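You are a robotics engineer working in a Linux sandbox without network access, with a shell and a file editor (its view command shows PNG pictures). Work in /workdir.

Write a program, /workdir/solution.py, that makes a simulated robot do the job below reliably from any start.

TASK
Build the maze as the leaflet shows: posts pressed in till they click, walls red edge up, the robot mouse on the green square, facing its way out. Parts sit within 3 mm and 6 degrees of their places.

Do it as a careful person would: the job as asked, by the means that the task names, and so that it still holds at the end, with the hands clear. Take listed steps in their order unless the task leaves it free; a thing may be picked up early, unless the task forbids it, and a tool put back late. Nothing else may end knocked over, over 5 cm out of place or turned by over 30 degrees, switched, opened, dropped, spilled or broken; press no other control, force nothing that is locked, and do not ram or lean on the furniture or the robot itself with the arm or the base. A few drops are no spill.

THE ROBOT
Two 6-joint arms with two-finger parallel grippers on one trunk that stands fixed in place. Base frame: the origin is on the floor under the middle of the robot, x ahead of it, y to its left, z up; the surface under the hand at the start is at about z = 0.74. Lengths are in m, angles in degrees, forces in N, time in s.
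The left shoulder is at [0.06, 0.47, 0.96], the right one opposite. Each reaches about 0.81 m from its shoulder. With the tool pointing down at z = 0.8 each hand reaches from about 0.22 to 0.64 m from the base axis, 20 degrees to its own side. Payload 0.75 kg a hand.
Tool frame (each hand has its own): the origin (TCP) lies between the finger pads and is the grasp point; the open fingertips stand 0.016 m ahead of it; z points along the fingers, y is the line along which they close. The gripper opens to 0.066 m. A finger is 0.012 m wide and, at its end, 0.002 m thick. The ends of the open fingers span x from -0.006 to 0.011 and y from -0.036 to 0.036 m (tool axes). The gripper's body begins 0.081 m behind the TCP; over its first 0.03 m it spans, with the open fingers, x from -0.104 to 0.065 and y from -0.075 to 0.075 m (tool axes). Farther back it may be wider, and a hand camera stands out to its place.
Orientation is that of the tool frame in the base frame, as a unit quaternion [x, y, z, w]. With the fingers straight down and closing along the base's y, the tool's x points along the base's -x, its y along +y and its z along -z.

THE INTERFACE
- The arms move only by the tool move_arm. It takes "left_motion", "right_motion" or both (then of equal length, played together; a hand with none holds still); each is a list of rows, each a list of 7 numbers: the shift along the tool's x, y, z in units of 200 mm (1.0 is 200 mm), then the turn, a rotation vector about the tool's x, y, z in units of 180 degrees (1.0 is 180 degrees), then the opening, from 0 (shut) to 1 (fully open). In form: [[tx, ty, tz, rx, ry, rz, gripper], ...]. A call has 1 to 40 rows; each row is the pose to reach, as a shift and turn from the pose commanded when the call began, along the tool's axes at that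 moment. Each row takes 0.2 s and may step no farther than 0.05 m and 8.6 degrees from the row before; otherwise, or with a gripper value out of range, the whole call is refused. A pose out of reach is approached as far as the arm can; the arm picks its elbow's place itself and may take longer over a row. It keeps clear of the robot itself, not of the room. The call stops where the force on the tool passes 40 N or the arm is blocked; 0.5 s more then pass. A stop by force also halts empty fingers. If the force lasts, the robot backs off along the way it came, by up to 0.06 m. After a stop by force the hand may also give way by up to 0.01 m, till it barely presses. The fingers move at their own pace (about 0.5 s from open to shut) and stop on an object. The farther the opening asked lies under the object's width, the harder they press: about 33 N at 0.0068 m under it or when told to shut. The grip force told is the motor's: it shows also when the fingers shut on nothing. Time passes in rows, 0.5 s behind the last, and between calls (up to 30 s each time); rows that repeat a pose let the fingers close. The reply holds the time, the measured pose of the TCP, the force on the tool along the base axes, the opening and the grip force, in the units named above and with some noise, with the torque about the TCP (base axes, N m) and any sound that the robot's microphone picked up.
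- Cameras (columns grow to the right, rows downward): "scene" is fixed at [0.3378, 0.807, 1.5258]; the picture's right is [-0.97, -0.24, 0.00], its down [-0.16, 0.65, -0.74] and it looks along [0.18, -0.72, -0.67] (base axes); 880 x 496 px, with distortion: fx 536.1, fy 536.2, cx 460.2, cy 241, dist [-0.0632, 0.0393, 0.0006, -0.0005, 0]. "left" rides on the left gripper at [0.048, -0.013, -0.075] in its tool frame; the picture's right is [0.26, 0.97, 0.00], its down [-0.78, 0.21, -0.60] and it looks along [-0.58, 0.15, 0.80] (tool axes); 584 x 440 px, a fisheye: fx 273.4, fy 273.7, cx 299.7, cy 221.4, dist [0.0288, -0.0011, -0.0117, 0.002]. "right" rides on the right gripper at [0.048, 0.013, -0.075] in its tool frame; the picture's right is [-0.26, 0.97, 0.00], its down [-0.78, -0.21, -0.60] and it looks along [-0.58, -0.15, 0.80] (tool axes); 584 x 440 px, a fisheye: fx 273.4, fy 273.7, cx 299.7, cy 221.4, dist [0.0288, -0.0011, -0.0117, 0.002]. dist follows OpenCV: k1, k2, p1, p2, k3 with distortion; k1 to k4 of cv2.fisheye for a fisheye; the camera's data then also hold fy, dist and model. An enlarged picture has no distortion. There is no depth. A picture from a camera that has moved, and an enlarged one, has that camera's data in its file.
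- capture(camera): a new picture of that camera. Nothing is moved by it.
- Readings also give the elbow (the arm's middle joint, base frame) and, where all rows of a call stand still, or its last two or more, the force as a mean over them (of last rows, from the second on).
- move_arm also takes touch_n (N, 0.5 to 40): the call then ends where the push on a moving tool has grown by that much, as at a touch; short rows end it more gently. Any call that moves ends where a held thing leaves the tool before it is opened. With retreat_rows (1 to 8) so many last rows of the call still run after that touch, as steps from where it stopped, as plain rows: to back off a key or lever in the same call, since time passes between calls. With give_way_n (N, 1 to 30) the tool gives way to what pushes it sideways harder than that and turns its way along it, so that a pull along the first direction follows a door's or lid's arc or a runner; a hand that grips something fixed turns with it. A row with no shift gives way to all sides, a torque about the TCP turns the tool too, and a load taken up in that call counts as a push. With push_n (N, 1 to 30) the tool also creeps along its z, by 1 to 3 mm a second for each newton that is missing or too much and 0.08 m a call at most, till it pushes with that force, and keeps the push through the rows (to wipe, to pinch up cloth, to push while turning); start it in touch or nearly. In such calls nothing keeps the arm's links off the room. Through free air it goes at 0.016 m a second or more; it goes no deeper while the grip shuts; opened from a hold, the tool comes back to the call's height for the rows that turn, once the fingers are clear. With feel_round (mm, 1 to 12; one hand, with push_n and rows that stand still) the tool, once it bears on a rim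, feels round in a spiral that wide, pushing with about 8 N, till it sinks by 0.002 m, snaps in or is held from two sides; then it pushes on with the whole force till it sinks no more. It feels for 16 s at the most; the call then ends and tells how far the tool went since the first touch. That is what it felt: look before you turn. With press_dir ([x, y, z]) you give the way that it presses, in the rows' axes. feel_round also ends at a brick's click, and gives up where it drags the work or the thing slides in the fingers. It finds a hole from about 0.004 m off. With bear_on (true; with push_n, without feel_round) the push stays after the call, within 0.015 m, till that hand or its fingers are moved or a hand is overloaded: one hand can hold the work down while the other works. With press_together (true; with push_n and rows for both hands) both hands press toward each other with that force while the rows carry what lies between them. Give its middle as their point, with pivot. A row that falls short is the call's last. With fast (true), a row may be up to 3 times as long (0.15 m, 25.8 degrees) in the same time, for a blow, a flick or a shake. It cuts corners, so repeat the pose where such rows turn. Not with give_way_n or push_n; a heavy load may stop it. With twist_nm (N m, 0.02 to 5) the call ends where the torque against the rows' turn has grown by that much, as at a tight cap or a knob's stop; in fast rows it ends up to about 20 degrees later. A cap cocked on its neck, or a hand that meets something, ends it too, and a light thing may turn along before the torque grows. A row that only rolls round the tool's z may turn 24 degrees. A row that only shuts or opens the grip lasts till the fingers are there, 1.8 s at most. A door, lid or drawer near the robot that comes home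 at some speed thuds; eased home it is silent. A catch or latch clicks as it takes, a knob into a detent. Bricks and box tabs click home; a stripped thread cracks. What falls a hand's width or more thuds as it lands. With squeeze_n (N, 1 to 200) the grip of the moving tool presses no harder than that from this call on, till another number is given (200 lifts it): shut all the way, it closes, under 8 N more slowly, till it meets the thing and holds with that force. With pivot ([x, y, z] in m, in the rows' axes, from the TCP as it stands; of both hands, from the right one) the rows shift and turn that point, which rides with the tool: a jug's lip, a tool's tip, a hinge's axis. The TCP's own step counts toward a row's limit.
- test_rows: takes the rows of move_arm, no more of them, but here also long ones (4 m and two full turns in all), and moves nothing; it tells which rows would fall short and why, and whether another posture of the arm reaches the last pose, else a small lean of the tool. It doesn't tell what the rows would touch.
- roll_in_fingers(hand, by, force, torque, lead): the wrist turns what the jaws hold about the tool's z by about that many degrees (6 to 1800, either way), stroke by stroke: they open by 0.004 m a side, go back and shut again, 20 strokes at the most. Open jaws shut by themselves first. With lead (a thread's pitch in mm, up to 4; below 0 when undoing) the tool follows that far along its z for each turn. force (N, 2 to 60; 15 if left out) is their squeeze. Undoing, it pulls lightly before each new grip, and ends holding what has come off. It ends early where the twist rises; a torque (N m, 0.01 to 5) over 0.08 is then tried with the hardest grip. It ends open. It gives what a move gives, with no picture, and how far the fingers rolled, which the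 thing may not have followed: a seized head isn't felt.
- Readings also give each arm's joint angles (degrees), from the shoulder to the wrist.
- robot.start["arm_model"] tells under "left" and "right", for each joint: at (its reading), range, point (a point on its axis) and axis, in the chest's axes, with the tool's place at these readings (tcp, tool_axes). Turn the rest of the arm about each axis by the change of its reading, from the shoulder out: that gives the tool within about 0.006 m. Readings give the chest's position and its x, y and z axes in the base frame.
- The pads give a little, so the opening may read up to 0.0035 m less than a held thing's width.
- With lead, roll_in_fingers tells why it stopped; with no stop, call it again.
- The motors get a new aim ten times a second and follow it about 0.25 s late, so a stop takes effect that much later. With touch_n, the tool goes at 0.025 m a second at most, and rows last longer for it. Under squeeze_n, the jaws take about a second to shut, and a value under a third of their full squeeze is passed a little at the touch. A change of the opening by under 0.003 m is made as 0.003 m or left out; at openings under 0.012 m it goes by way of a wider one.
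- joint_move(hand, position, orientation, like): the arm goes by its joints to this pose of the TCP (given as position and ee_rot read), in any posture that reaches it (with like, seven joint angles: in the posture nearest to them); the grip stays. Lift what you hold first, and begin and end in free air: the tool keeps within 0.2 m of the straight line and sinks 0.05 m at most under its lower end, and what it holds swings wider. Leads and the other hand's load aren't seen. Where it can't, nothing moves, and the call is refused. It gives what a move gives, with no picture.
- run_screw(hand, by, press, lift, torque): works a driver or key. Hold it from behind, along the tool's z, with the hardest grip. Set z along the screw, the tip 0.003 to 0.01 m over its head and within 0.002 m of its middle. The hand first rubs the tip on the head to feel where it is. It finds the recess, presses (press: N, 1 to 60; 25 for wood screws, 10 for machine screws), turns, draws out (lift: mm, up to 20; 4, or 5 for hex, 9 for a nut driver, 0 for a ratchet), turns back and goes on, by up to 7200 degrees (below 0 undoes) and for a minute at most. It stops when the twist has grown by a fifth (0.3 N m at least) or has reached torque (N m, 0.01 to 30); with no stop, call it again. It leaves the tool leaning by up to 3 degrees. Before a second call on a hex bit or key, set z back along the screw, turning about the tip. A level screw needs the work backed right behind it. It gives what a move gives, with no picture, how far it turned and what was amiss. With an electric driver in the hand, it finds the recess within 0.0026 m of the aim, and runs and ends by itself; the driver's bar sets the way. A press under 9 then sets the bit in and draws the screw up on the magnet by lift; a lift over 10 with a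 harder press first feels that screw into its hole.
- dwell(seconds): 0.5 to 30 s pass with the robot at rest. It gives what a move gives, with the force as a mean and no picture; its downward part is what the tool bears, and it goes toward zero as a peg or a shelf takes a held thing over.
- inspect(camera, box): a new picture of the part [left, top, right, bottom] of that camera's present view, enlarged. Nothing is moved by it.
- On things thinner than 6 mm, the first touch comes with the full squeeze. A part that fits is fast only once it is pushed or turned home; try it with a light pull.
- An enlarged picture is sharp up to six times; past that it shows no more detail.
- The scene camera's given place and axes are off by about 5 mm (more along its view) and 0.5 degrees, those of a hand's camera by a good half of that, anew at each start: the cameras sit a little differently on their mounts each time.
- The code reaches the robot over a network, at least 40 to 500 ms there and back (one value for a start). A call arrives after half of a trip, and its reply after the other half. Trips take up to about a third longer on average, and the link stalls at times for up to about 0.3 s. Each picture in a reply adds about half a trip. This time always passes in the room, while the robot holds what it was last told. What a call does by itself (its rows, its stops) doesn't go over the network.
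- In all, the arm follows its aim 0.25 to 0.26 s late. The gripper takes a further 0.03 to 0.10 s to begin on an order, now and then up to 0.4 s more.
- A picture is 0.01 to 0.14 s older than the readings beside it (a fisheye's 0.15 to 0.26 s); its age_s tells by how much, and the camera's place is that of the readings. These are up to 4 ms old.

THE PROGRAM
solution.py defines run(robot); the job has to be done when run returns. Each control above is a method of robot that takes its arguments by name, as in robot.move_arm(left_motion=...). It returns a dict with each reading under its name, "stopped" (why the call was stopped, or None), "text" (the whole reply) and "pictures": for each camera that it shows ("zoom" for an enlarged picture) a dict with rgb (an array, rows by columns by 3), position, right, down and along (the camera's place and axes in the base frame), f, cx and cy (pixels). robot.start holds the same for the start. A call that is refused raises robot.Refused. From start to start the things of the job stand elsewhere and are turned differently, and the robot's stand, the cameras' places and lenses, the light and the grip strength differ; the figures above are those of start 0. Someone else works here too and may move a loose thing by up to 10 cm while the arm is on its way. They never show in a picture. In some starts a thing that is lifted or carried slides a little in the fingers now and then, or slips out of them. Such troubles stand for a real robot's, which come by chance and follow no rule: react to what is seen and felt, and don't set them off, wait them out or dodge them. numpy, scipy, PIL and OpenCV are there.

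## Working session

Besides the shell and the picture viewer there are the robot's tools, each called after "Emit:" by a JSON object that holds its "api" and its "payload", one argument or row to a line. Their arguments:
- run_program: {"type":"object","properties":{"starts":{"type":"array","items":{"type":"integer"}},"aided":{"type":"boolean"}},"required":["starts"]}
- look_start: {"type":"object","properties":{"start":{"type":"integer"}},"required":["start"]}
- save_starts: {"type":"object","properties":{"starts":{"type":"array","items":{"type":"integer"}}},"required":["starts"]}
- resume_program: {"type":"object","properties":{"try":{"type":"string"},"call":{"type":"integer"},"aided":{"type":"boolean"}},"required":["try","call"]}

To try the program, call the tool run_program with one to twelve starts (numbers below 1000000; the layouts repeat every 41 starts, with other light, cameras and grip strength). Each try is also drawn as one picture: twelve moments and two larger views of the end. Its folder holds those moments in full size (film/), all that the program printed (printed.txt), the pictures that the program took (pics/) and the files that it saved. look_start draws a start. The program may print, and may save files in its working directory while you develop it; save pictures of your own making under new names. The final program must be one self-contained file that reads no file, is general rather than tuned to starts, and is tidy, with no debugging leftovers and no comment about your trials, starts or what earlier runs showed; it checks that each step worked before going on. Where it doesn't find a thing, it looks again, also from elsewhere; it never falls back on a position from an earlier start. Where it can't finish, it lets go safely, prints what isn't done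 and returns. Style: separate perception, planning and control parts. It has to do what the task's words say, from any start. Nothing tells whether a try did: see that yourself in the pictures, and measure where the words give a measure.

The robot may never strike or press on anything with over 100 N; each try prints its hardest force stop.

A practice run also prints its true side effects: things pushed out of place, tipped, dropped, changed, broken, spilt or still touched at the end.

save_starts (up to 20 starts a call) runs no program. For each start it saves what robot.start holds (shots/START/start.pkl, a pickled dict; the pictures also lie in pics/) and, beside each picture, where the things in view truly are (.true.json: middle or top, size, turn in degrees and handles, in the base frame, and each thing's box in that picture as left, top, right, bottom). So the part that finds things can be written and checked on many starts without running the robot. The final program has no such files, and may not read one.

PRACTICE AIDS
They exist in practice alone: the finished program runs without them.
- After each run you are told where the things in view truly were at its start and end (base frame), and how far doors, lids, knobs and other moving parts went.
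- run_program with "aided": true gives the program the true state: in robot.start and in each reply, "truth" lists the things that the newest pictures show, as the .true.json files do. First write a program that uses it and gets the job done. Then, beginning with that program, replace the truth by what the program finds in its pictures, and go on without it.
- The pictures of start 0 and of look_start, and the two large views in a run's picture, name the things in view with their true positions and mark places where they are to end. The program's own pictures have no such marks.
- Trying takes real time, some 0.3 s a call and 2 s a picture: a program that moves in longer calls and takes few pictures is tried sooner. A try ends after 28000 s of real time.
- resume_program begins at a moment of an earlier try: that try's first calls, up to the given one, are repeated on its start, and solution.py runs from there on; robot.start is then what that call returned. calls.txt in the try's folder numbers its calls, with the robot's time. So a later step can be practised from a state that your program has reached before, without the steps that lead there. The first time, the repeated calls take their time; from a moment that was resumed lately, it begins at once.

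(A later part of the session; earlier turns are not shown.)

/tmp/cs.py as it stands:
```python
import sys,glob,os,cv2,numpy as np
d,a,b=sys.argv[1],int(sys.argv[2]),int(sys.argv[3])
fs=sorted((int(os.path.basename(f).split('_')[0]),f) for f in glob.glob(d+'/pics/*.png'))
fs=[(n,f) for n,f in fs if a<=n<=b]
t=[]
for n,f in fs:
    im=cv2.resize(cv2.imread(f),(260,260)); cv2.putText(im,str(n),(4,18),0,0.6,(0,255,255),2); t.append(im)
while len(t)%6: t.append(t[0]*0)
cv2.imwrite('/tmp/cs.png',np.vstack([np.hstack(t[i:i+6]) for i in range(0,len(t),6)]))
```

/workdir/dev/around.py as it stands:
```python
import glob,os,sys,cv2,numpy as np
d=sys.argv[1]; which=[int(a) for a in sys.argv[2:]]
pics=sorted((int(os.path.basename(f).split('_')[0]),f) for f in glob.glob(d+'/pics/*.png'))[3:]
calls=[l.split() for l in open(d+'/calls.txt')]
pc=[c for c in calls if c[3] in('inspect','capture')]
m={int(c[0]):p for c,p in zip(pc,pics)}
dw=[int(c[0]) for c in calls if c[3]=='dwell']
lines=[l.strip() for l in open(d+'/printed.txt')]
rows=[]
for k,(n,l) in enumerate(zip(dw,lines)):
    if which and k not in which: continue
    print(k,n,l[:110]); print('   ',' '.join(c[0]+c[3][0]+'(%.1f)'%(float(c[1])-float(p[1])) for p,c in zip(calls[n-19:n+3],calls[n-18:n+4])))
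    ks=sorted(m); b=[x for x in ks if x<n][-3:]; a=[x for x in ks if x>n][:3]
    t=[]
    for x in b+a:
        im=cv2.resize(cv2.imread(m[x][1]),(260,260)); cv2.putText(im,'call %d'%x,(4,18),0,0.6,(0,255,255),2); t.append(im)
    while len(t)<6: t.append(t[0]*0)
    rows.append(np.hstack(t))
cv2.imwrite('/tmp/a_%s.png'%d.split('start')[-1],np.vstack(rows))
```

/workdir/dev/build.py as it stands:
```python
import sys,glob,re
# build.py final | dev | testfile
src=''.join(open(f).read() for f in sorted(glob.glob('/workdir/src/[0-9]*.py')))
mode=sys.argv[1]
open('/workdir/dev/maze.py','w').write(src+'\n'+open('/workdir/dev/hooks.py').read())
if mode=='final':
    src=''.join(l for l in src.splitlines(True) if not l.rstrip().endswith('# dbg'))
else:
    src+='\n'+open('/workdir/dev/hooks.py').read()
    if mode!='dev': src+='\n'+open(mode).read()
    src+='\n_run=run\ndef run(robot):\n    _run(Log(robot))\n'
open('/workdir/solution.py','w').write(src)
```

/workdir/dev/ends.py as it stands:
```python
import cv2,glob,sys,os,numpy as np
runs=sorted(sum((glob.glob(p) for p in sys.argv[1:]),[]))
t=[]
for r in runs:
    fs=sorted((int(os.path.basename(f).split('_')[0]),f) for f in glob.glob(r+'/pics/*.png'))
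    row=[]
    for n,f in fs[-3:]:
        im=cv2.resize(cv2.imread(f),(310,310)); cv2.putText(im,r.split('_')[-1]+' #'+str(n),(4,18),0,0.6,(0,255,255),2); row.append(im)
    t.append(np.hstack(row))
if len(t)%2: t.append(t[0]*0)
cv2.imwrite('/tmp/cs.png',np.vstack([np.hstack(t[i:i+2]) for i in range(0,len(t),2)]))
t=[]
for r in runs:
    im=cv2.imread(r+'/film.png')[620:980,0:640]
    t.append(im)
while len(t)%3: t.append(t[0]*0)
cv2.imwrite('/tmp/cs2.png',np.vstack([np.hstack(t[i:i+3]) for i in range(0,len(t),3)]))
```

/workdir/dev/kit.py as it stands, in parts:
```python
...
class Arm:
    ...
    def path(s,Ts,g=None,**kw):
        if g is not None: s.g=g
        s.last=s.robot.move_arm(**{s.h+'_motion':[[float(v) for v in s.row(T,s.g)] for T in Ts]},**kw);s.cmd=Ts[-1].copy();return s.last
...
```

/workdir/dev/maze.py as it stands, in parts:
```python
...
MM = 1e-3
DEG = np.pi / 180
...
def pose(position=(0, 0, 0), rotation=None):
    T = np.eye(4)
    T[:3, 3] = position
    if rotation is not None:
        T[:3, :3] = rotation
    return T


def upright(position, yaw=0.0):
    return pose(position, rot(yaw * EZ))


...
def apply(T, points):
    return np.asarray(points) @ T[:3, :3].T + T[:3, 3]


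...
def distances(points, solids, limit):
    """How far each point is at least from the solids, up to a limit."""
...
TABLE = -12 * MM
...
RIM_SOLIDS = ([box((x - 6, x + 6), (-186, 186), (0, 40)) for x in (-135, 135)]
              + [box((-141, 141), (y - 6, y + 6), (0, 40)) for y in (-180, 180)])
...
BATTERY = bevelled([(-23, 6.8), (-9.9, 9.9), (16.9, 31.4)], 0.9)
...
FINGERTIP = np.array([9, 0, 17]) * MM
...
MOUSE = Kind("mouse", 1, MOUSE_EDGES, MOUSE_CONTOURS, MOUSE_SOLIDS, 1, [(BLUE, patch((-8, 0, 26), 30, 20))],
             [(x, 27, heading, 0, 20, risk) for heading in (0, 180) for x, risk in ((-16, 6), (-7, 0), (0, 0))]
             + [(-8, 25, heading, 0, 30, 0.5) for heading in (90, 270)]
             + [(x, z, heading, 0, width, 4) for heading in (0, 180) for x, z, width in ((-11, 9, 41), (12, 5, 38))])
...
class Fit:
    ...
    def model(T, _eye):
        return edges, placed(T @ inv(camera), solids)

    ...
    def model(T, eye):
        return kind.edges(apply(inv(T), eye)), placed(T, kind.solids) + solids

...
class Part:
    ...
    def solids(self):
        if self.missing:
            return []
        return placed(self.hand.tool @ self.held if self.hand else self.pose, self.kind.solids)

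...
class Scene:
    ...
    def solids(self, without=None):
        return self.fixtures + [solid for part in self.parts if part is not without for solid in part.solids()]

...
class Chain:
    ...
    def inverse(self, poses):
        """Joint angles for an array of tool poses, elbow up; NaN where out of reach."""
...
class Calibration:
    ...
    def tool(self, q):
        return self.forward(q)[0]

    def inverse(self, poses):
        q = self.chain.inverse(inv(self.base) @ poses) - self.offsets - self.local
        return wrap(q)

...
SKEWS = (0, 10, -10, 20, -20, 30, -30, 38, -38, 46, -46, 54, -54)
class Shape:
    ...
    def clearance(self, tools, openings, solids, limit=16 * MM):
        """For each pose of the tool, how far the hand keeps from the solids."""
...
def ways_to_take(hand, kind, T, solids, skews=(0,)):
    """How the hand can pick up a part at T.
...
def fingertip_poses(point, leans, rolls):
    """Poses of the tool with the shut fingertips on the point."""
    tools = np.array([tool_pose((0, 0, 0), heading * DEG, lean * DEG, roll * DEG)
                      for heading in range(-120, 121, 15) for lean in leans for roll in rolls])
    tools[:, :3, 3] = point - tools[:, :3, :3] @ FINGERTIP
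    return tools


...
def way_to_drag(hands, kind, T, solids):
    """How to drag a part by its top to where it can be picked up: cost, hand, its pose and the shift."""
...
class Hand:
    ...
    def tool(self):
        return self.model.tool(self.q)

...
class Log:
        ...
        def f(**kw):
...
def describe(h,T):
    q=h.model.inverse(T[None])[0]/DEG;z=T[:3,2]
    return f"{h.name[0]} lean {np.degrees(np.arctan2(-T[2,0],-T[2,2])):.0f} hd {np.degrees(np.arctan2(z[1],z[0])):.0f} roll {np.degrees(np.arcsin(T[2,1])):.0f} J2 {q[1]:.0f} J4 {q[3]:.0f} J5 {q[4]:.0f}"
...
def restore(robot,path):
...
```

View /tmp/cs.png

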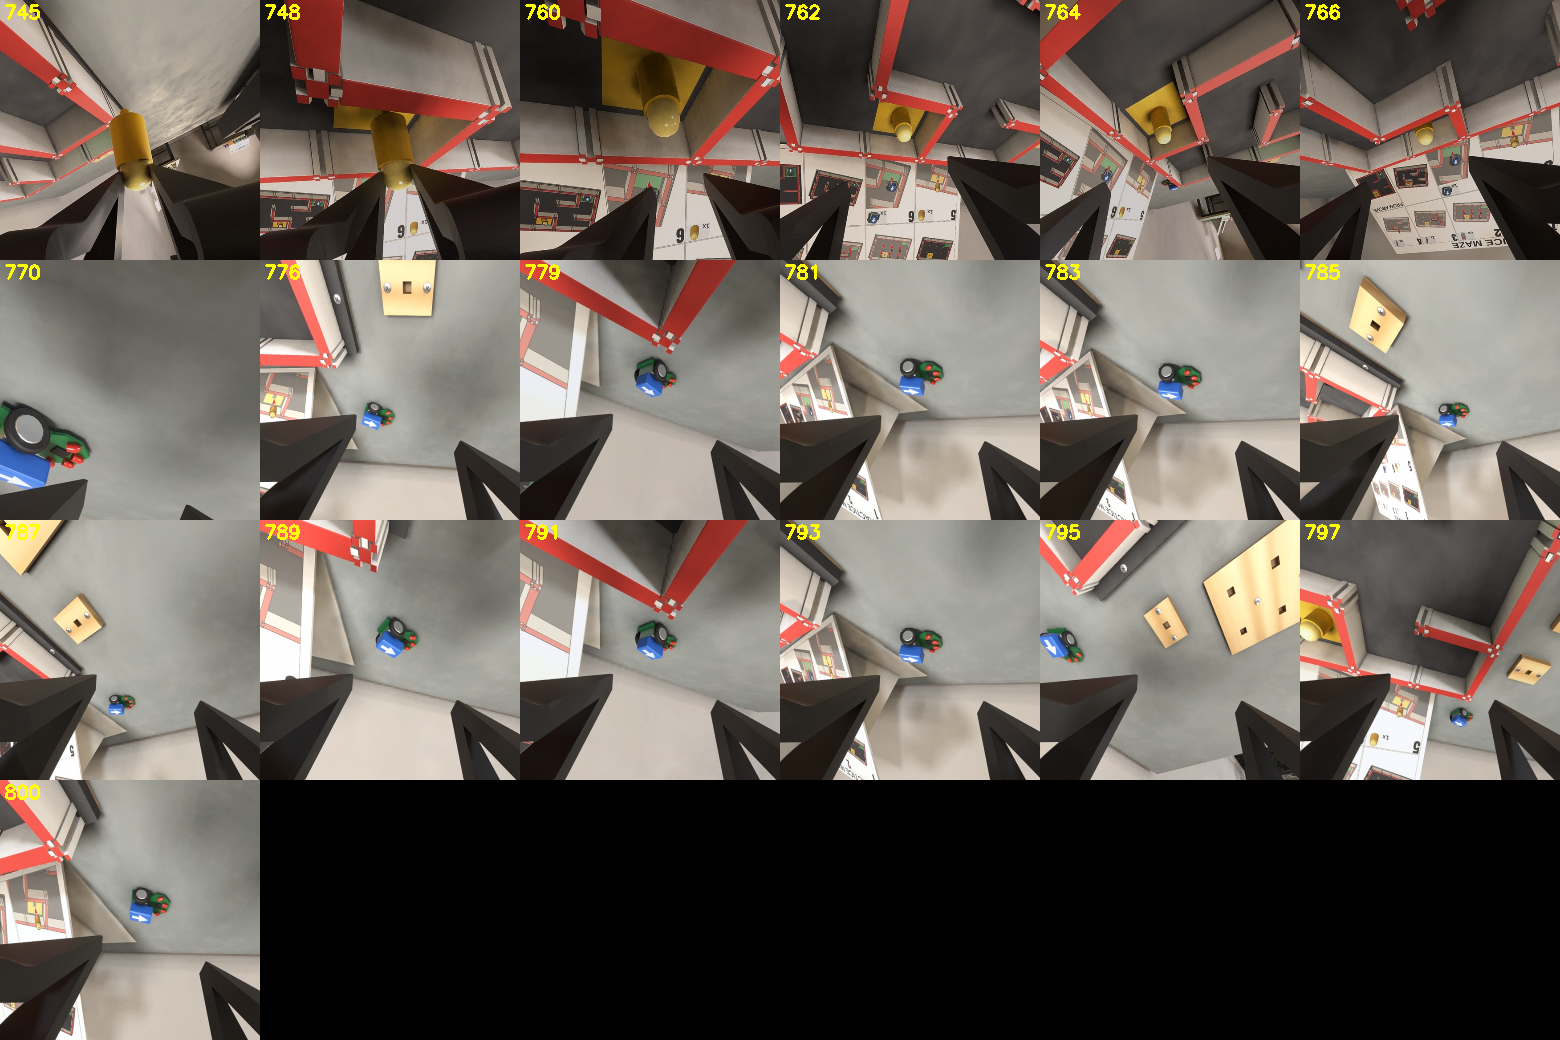

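```bash
cd /workdir && python3 dev/build.py dev && cp dev/final_084.py solution.py && ls runs/083_start52/*.pkl | tail -30 | tr '\n' ' '; cat > dev/r1.py <<'EOF'
import sys,glob;sys.path.insert(0,'/workdir/dev')
from maze import *
import maze
fs=sorted(glob.glob('/workdir/runs/083_start52/state_*.pkl'),key=lambda f:int(f.split('_')[-1][:-4]))
b=restore(None,fs[-2])
l,r=b.hands
m=b.scene.parts[-1];print(m.kind.name,m.pose[:3,3]/MM,m.hand)
def at(x,y,yaw):
    T=upright((0,0,TABLE),(yaw+90)*DEG); T[:2,3]=np.array([x-.56,y])-T[:2,:3]@(MOUSE.middle*[1,1,0]);return T
T=at(.808,.21,-26)
sol=b.scene.solids(m)
leaf=b.scene.fixtures[len(RIM_SOLIDS)+2]
print('depth in leaflet block',-distances(apply(T,MOUSE.points),[leaf],20*MM).min()/MM, (distances(apply(T,MOUSE.points),[leaf],20*MM)<-3.5*MM).mean())
free=[s for s in sol if s is not leaf]
for name,S in (('with',sol),('without',free)):
    o=ways_to_take(l,MOUSE,T,S,SKEWS);k=o.costs.argmin()
    print(name,'take',o.costs[k],describe(l,o.tools[k]) if np.isfinite(o.costs[k]) else '')
    d=way_to_drag(b.hands,MOUSE,T,S);print('  drag',d[0],d[1] and describe(d[1],d[2]),d[3])
top=apply(T,np.array([-8,0,31.5])*MM)
for lean in range(40,96,5):
    tools=fingertip_poses(top,[lean],[0]);q=l.model.inverse(tools)/DEG
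    ok=np.isfinite(q).all(1)
    if ok.any():
        k=np.nanargmin(np.where(ok,q[:,1],np.nan));print(lean,np.arange(-120,121,15)[k],q[k],l.shape.clearance(tools[k:k+1],0.0,free)/MM)
print(l.low/DEG,l.high/DEG)
EOF
python3 dev/r1.py
```

```text
runs/083_start52/state_175.pkl runs/083_start52/state_188.pkl runs/083_start52/state_218.pkl runs/083_start52/state_241.pkl runs/083_start52/state_254.pkl runs/083_start52/state_277.pkl runs/083_start52/state_288.pkl runs/083_start52/state_313.pkl runs/083_start52/state_326.pkl runs/083_start52/state_348.pkl runs/083_start52/state_361.pkl runs/083_start52/state_386.pkl runs/083_start52/state_412.pkl runs/083_start52/state_424.pkl runs/083_start52/state_449.pkl runs/083_start52/state_459.pkl runs/083_start52/state_484.pkl runs/083_start52/state_504.pkl runs/083_start52/state_516.pkl runs/083_start52/state_539.pkl runs/083_start52/state_549.pkl runs/083_start52/state_576.pkl runs/083_start52/state_586.pkl runs/083_start52/state_604.pkl runs/083_start52/state_618.pkl runs/083_start52/state_64.pkl runs/083_start52/state_662.pkl runs/083_start52/state_674.pkl runs/083_start52/state_683.pkl runs/083_start52/state_89.pkl mouse [ 40.27 410.23  28.71] <maze.Hand object at 0x7f976773c830>
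depth in leaflet block 9.672102625689543 0.1206896551724138
with take inf 
  drag inf None None
without take inf 
  drag inf None None
75 -15 [  22.92   85.9    20.82 -104.35    6.97   99.96] [-7.71]
80 -15 [  22.97   86.92   22.38 -147.13   11.41  142.63] [-12.44]
85 -15 [  23.     90.71   18.34 -157.71   15.54  152.91] [-21.57]
[-170.  -99.   22. -167.    8. -167.] [170.  69. 168. 167. 120. 167.]
```

```bash
cd /workdir && cat >> dev/r1.py <<'EOF'
print('--- reach')
sh=apply(l.model.base,l.chain.points[1]);print('shoulder',sh)
pts=apply(T,MOUSE.points);rad=np.linalg.norm((pts-sh)[:,:2],axis=1)
print('mouse radial',rad.min()/MM,rad.max()/MM,'battery',np.linalg.norm((apply(T,BATTERY.corners)-sh)[:,:2],axis=1).min()/MM)
print('limits',l.chain.low/DEG,l.chain.high/DEG)
for j2 in (68.3,69.9):
  for z in (20,10,0):
    best=(0,)
    for e in np.arange(0,90,0.5):
        for w in np.arange(-60,90,1.):
            q=np.array([20,j2,e,0,w,0])*DEG
            t=l.model.tool(q);p=apply(t,FINGERTIP)
            if abs(p[2]-z*MM)<2*MM:
                rr=np.linalg.norm((p-sh)[:2])
                if rr>best[0]: best=(rr,e,w,np.degrees(np.arccos(-t[2,2])))
    print(j2,z,np.round(best,3))
EOF
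python3 dev/r1.py | sed -n '/--- reach/,$p'
```

```text
--- reach
shoulder [-0.51  0.47  0.21]
mouse radial 775.6436746204866 819.1237139097145 battery 786.0180127183809
limits [-175. -104.    2. -175. -105. -175.] [175.  70. 178. 175. 126. 175.]
68.3 20 [ 0.76 49.5  -1.   64.19]
68.3 10 [ 0.75 52.   -4.   64.68]
68.3 0 [ 0.75 52.   -1.   61.69]
69.9 20 [ 0.76 48.5  -5.   67.58]
69.9 10 [ 0.76 48.5  -2.   64.59]
69.9 0 [ 0.75 51.   -5.   65.08]
```

```bash
cd /workdir && tail -75 runs/086_start7090/calls.txt | awk '{printf "%s:%s ",$1,$4}'; echo; ls runs/086_start7090/pics/*.png | sed 's/.*\///' | sort -n | tail -30 | tr '\n' ' '; python3 /tmp/cs.py runs/086_start7090 780 900
```

```text
737:move_arm 738:move_arm 739:inspect 740:move_arm 741:inspect 742:move_arm 743:move_arm 744:move_arm 745:move_arm 746:move_arm 747:move_arm 748:move_arm 749:inspect 750:move_arm 751:inspect 752:move_arm 753:inspect 754:dwell 755:move_arm 756:move_arm 757:move_arm 758:move_arm 759:inspect 760:dwell 761:move_arm 762:move_arm 763:move_arm 764:move_arm 765:inspect 766:dwell 767:move_arm 768:move_arm 769:move_arm 770:move_arm 771:inspect 772:move_arm 773:inspect 774:move_arm 775:joint_move 776:move_arm 777:move_arm 778:move_arm 779:move_arm 780:move_arm 781:move_arm 782:inspect 783:move_arm 784:inspect 785:move_arm 786:move_arm 787:move_arm 788:move_arm 789:move_arm 790:move_arm 791:move_arm 792:inspect 793:move_arm 794:inspect 795:move_arm 796:move_arm 797:move_arm 798:move_arm 799:move_arm 800:move_arm 801:inspect 802:move_arm 803:joint_move 804:move_arm 805:inspect 806:move_arm 807:joint_move 808:move_arm 809:inspect 810:move_arm 811:joint_move 
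726_zoom.png 728_zoom.png 730_zoom.png 734_zoom.png 745_zoom.png 747_zoom.png 749_zoom.png 759_zoom.png 761_zoom.png 771_zoom.png 776_zoom.png 784_zoom.png 786_zoom.png 788_zoom.png 798_zoom.png 800_zoom.png 808_zoom.png 810_zoom.png 813_zoom.png 819_zoom.png 825_zoom.png 831_zoom.png 833_zoom.png 842_zoom.png 844_zoom.png 853_zoom.png 855_zoom.png 862_zoom.png 866_zoom.png 870_zoom.png 
```

View /tmp/cs.png

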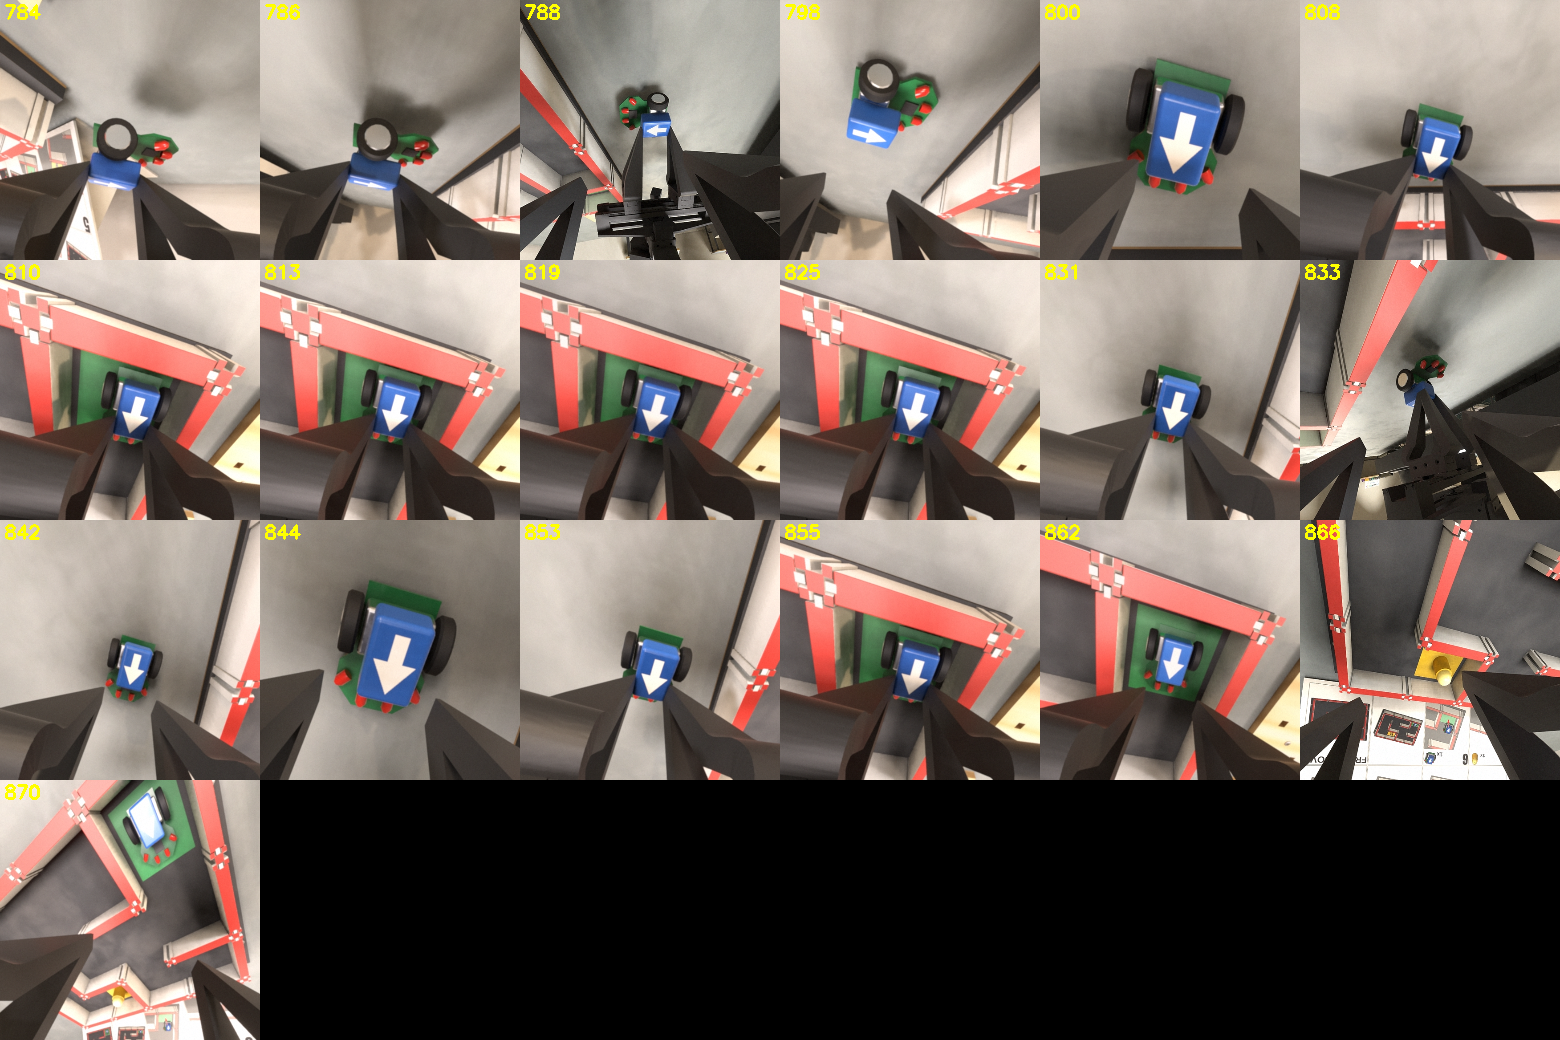

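```bash
cd /workdir && python3 dev/ends.py 'runs/086_*' && cp /tmp/cs.png /tmp/ends.png && python3 dev/around.py runs/086_start9121; ls /tmp/a_*9121*; cmp solution.py dev/final_084.py && cmp solution.py runs/086_start15216/solution.py && echo same
```

```text
0 557 wall from (2, 2) to (3, 2): the right arm was held up: stopped in row 2 (right hand): the held thing left the 
    540i(0.2) 541m(4.6) 542j(0.9) 543m(1.4) 544m(1.2) 545m(1.7) 546i(0.3) 547m(8.6) 548i(0.2) 549m(1.3) 550m(1.2) 551m(1.1) 552m(1.0) 553m(1.4) 554m(1.8) 555j(1.0) 556j(1.0) 557d(1.8) 558m(0.9) 559m(1.0) 560m(1.4) 561m(2.9)
/tmp/a_9121.png
same
```

View /tmp/ends.png

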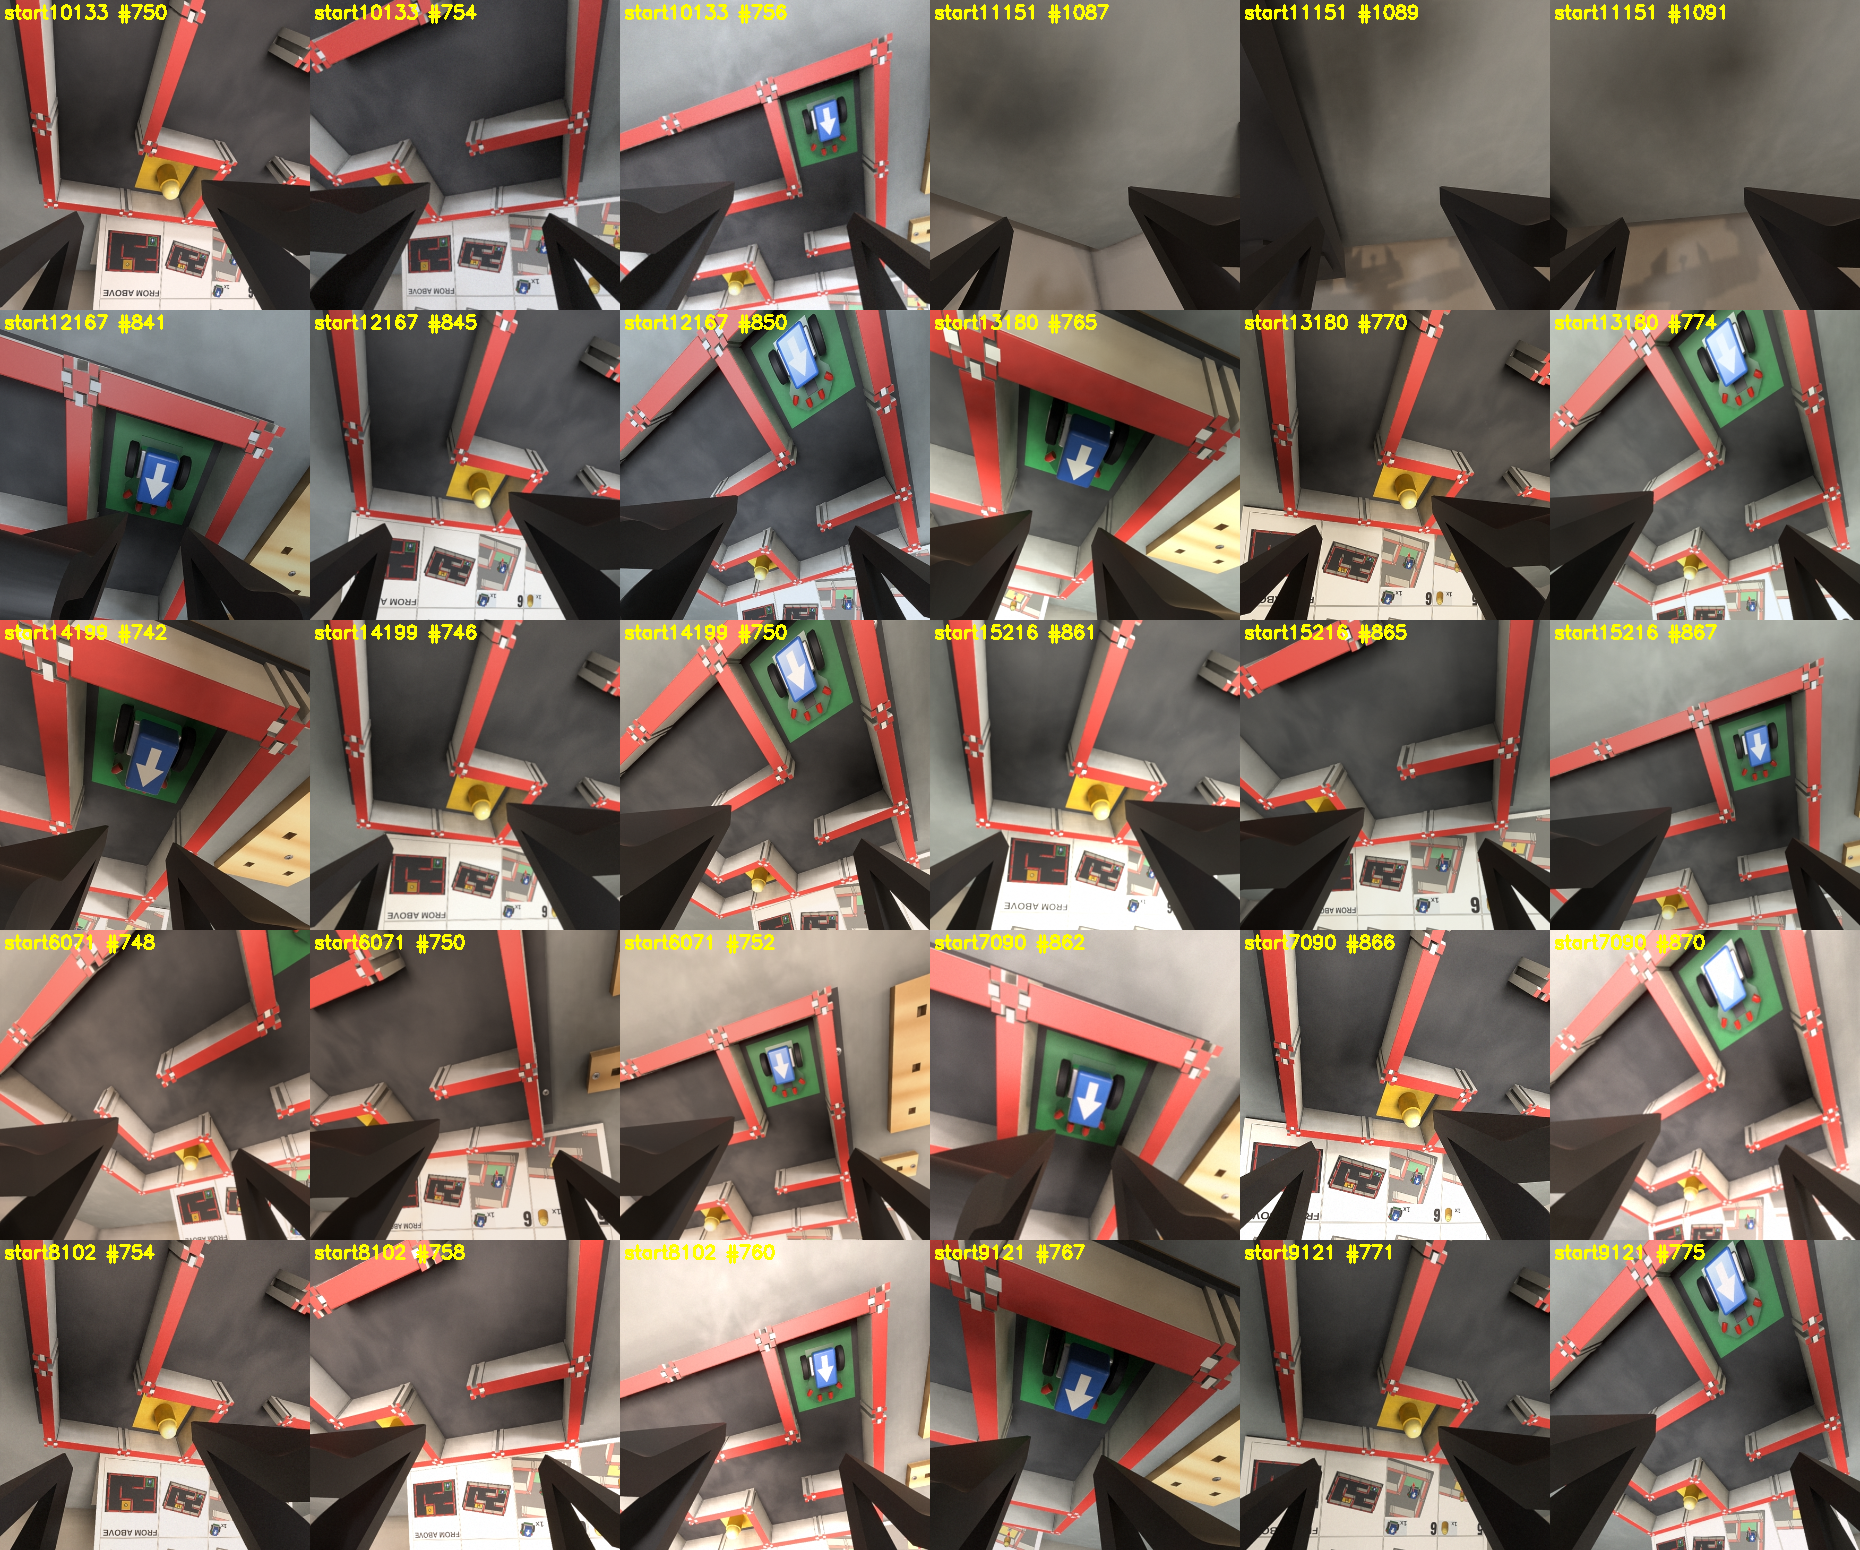

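View /tmp/a_9121.png

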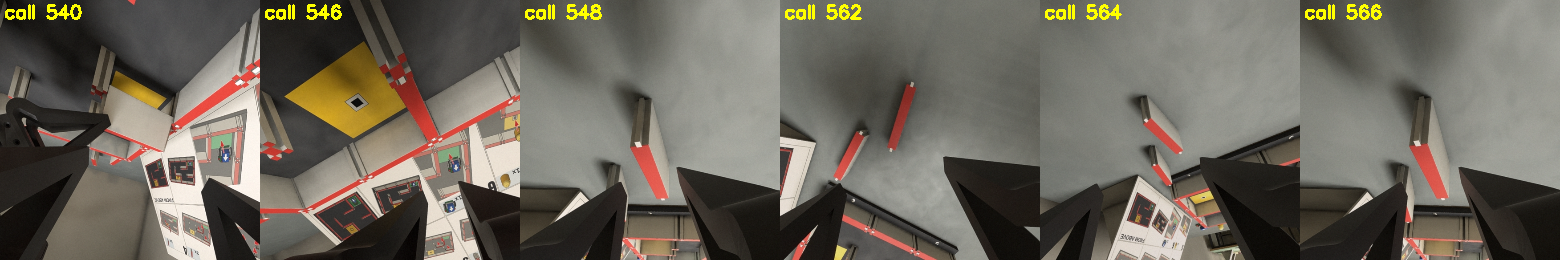

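```bash
cd /workdir && head -32 solution.py && grep -n "^import\|^from" solution.py && grep -n -i "start [0-9]\|trial\b\|debug\|todo\|pickle\|imwrite\|imread\|\.save(" solution.py; grep -n "^# [A-Z]" solution.py | head -30; python3 -m py_compile solution.py && echo ok
```

```text
"""Build the practice maze: posts, walls, goal beacon and robot mouse.

All poses are 4 x 4 matrices in the board frame: its origin lies in the middle
of the maze floor, x points from the green square's row to the gold square's
row, y towards the green square's side and z up.  Lengths are in metres.
"""
import contextlib
import copy
import functools
import itertools
import math

import cv2
import numpy as np
from scipy.spatial import ConvexHull
from scipy.spatial.transform import Rotation

MM = 1e-3
DEG = np.pi / 180
EX, EY, EZ = np.eye(3)


class Trouble(Exception):
    """Something did not work, but may be tried again."""


class Hopeless(Exception):
    """The job cannot be finished."""


# ----------------------------------------------------------------------------
# Geometry
7:import contextlib
8:import copy
9:import functools
10:import itertools
11:import math
13:import cv2
14:import numpy as np
15:from scipy.spatial import ConvexHull
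16:from scipy.spatial.transform import Rotation
32:# Geometry
198:# The kit and its leaflet
205:# Grid points are (column, row) as in the leaflet's view from above.  Within a
369:# The fingers pinch with their very tips, at this point of the tool frame.
435:# Perception
669:# How far a part may be from where it is expected, as shift and turn.
1016:# Arm model: kinematics, calibrated against the board
1158:# Planning
1550:# Control
1847:# The job
1850:# Stances of the left hand, as position, heading and lean: high over the table
ok
```

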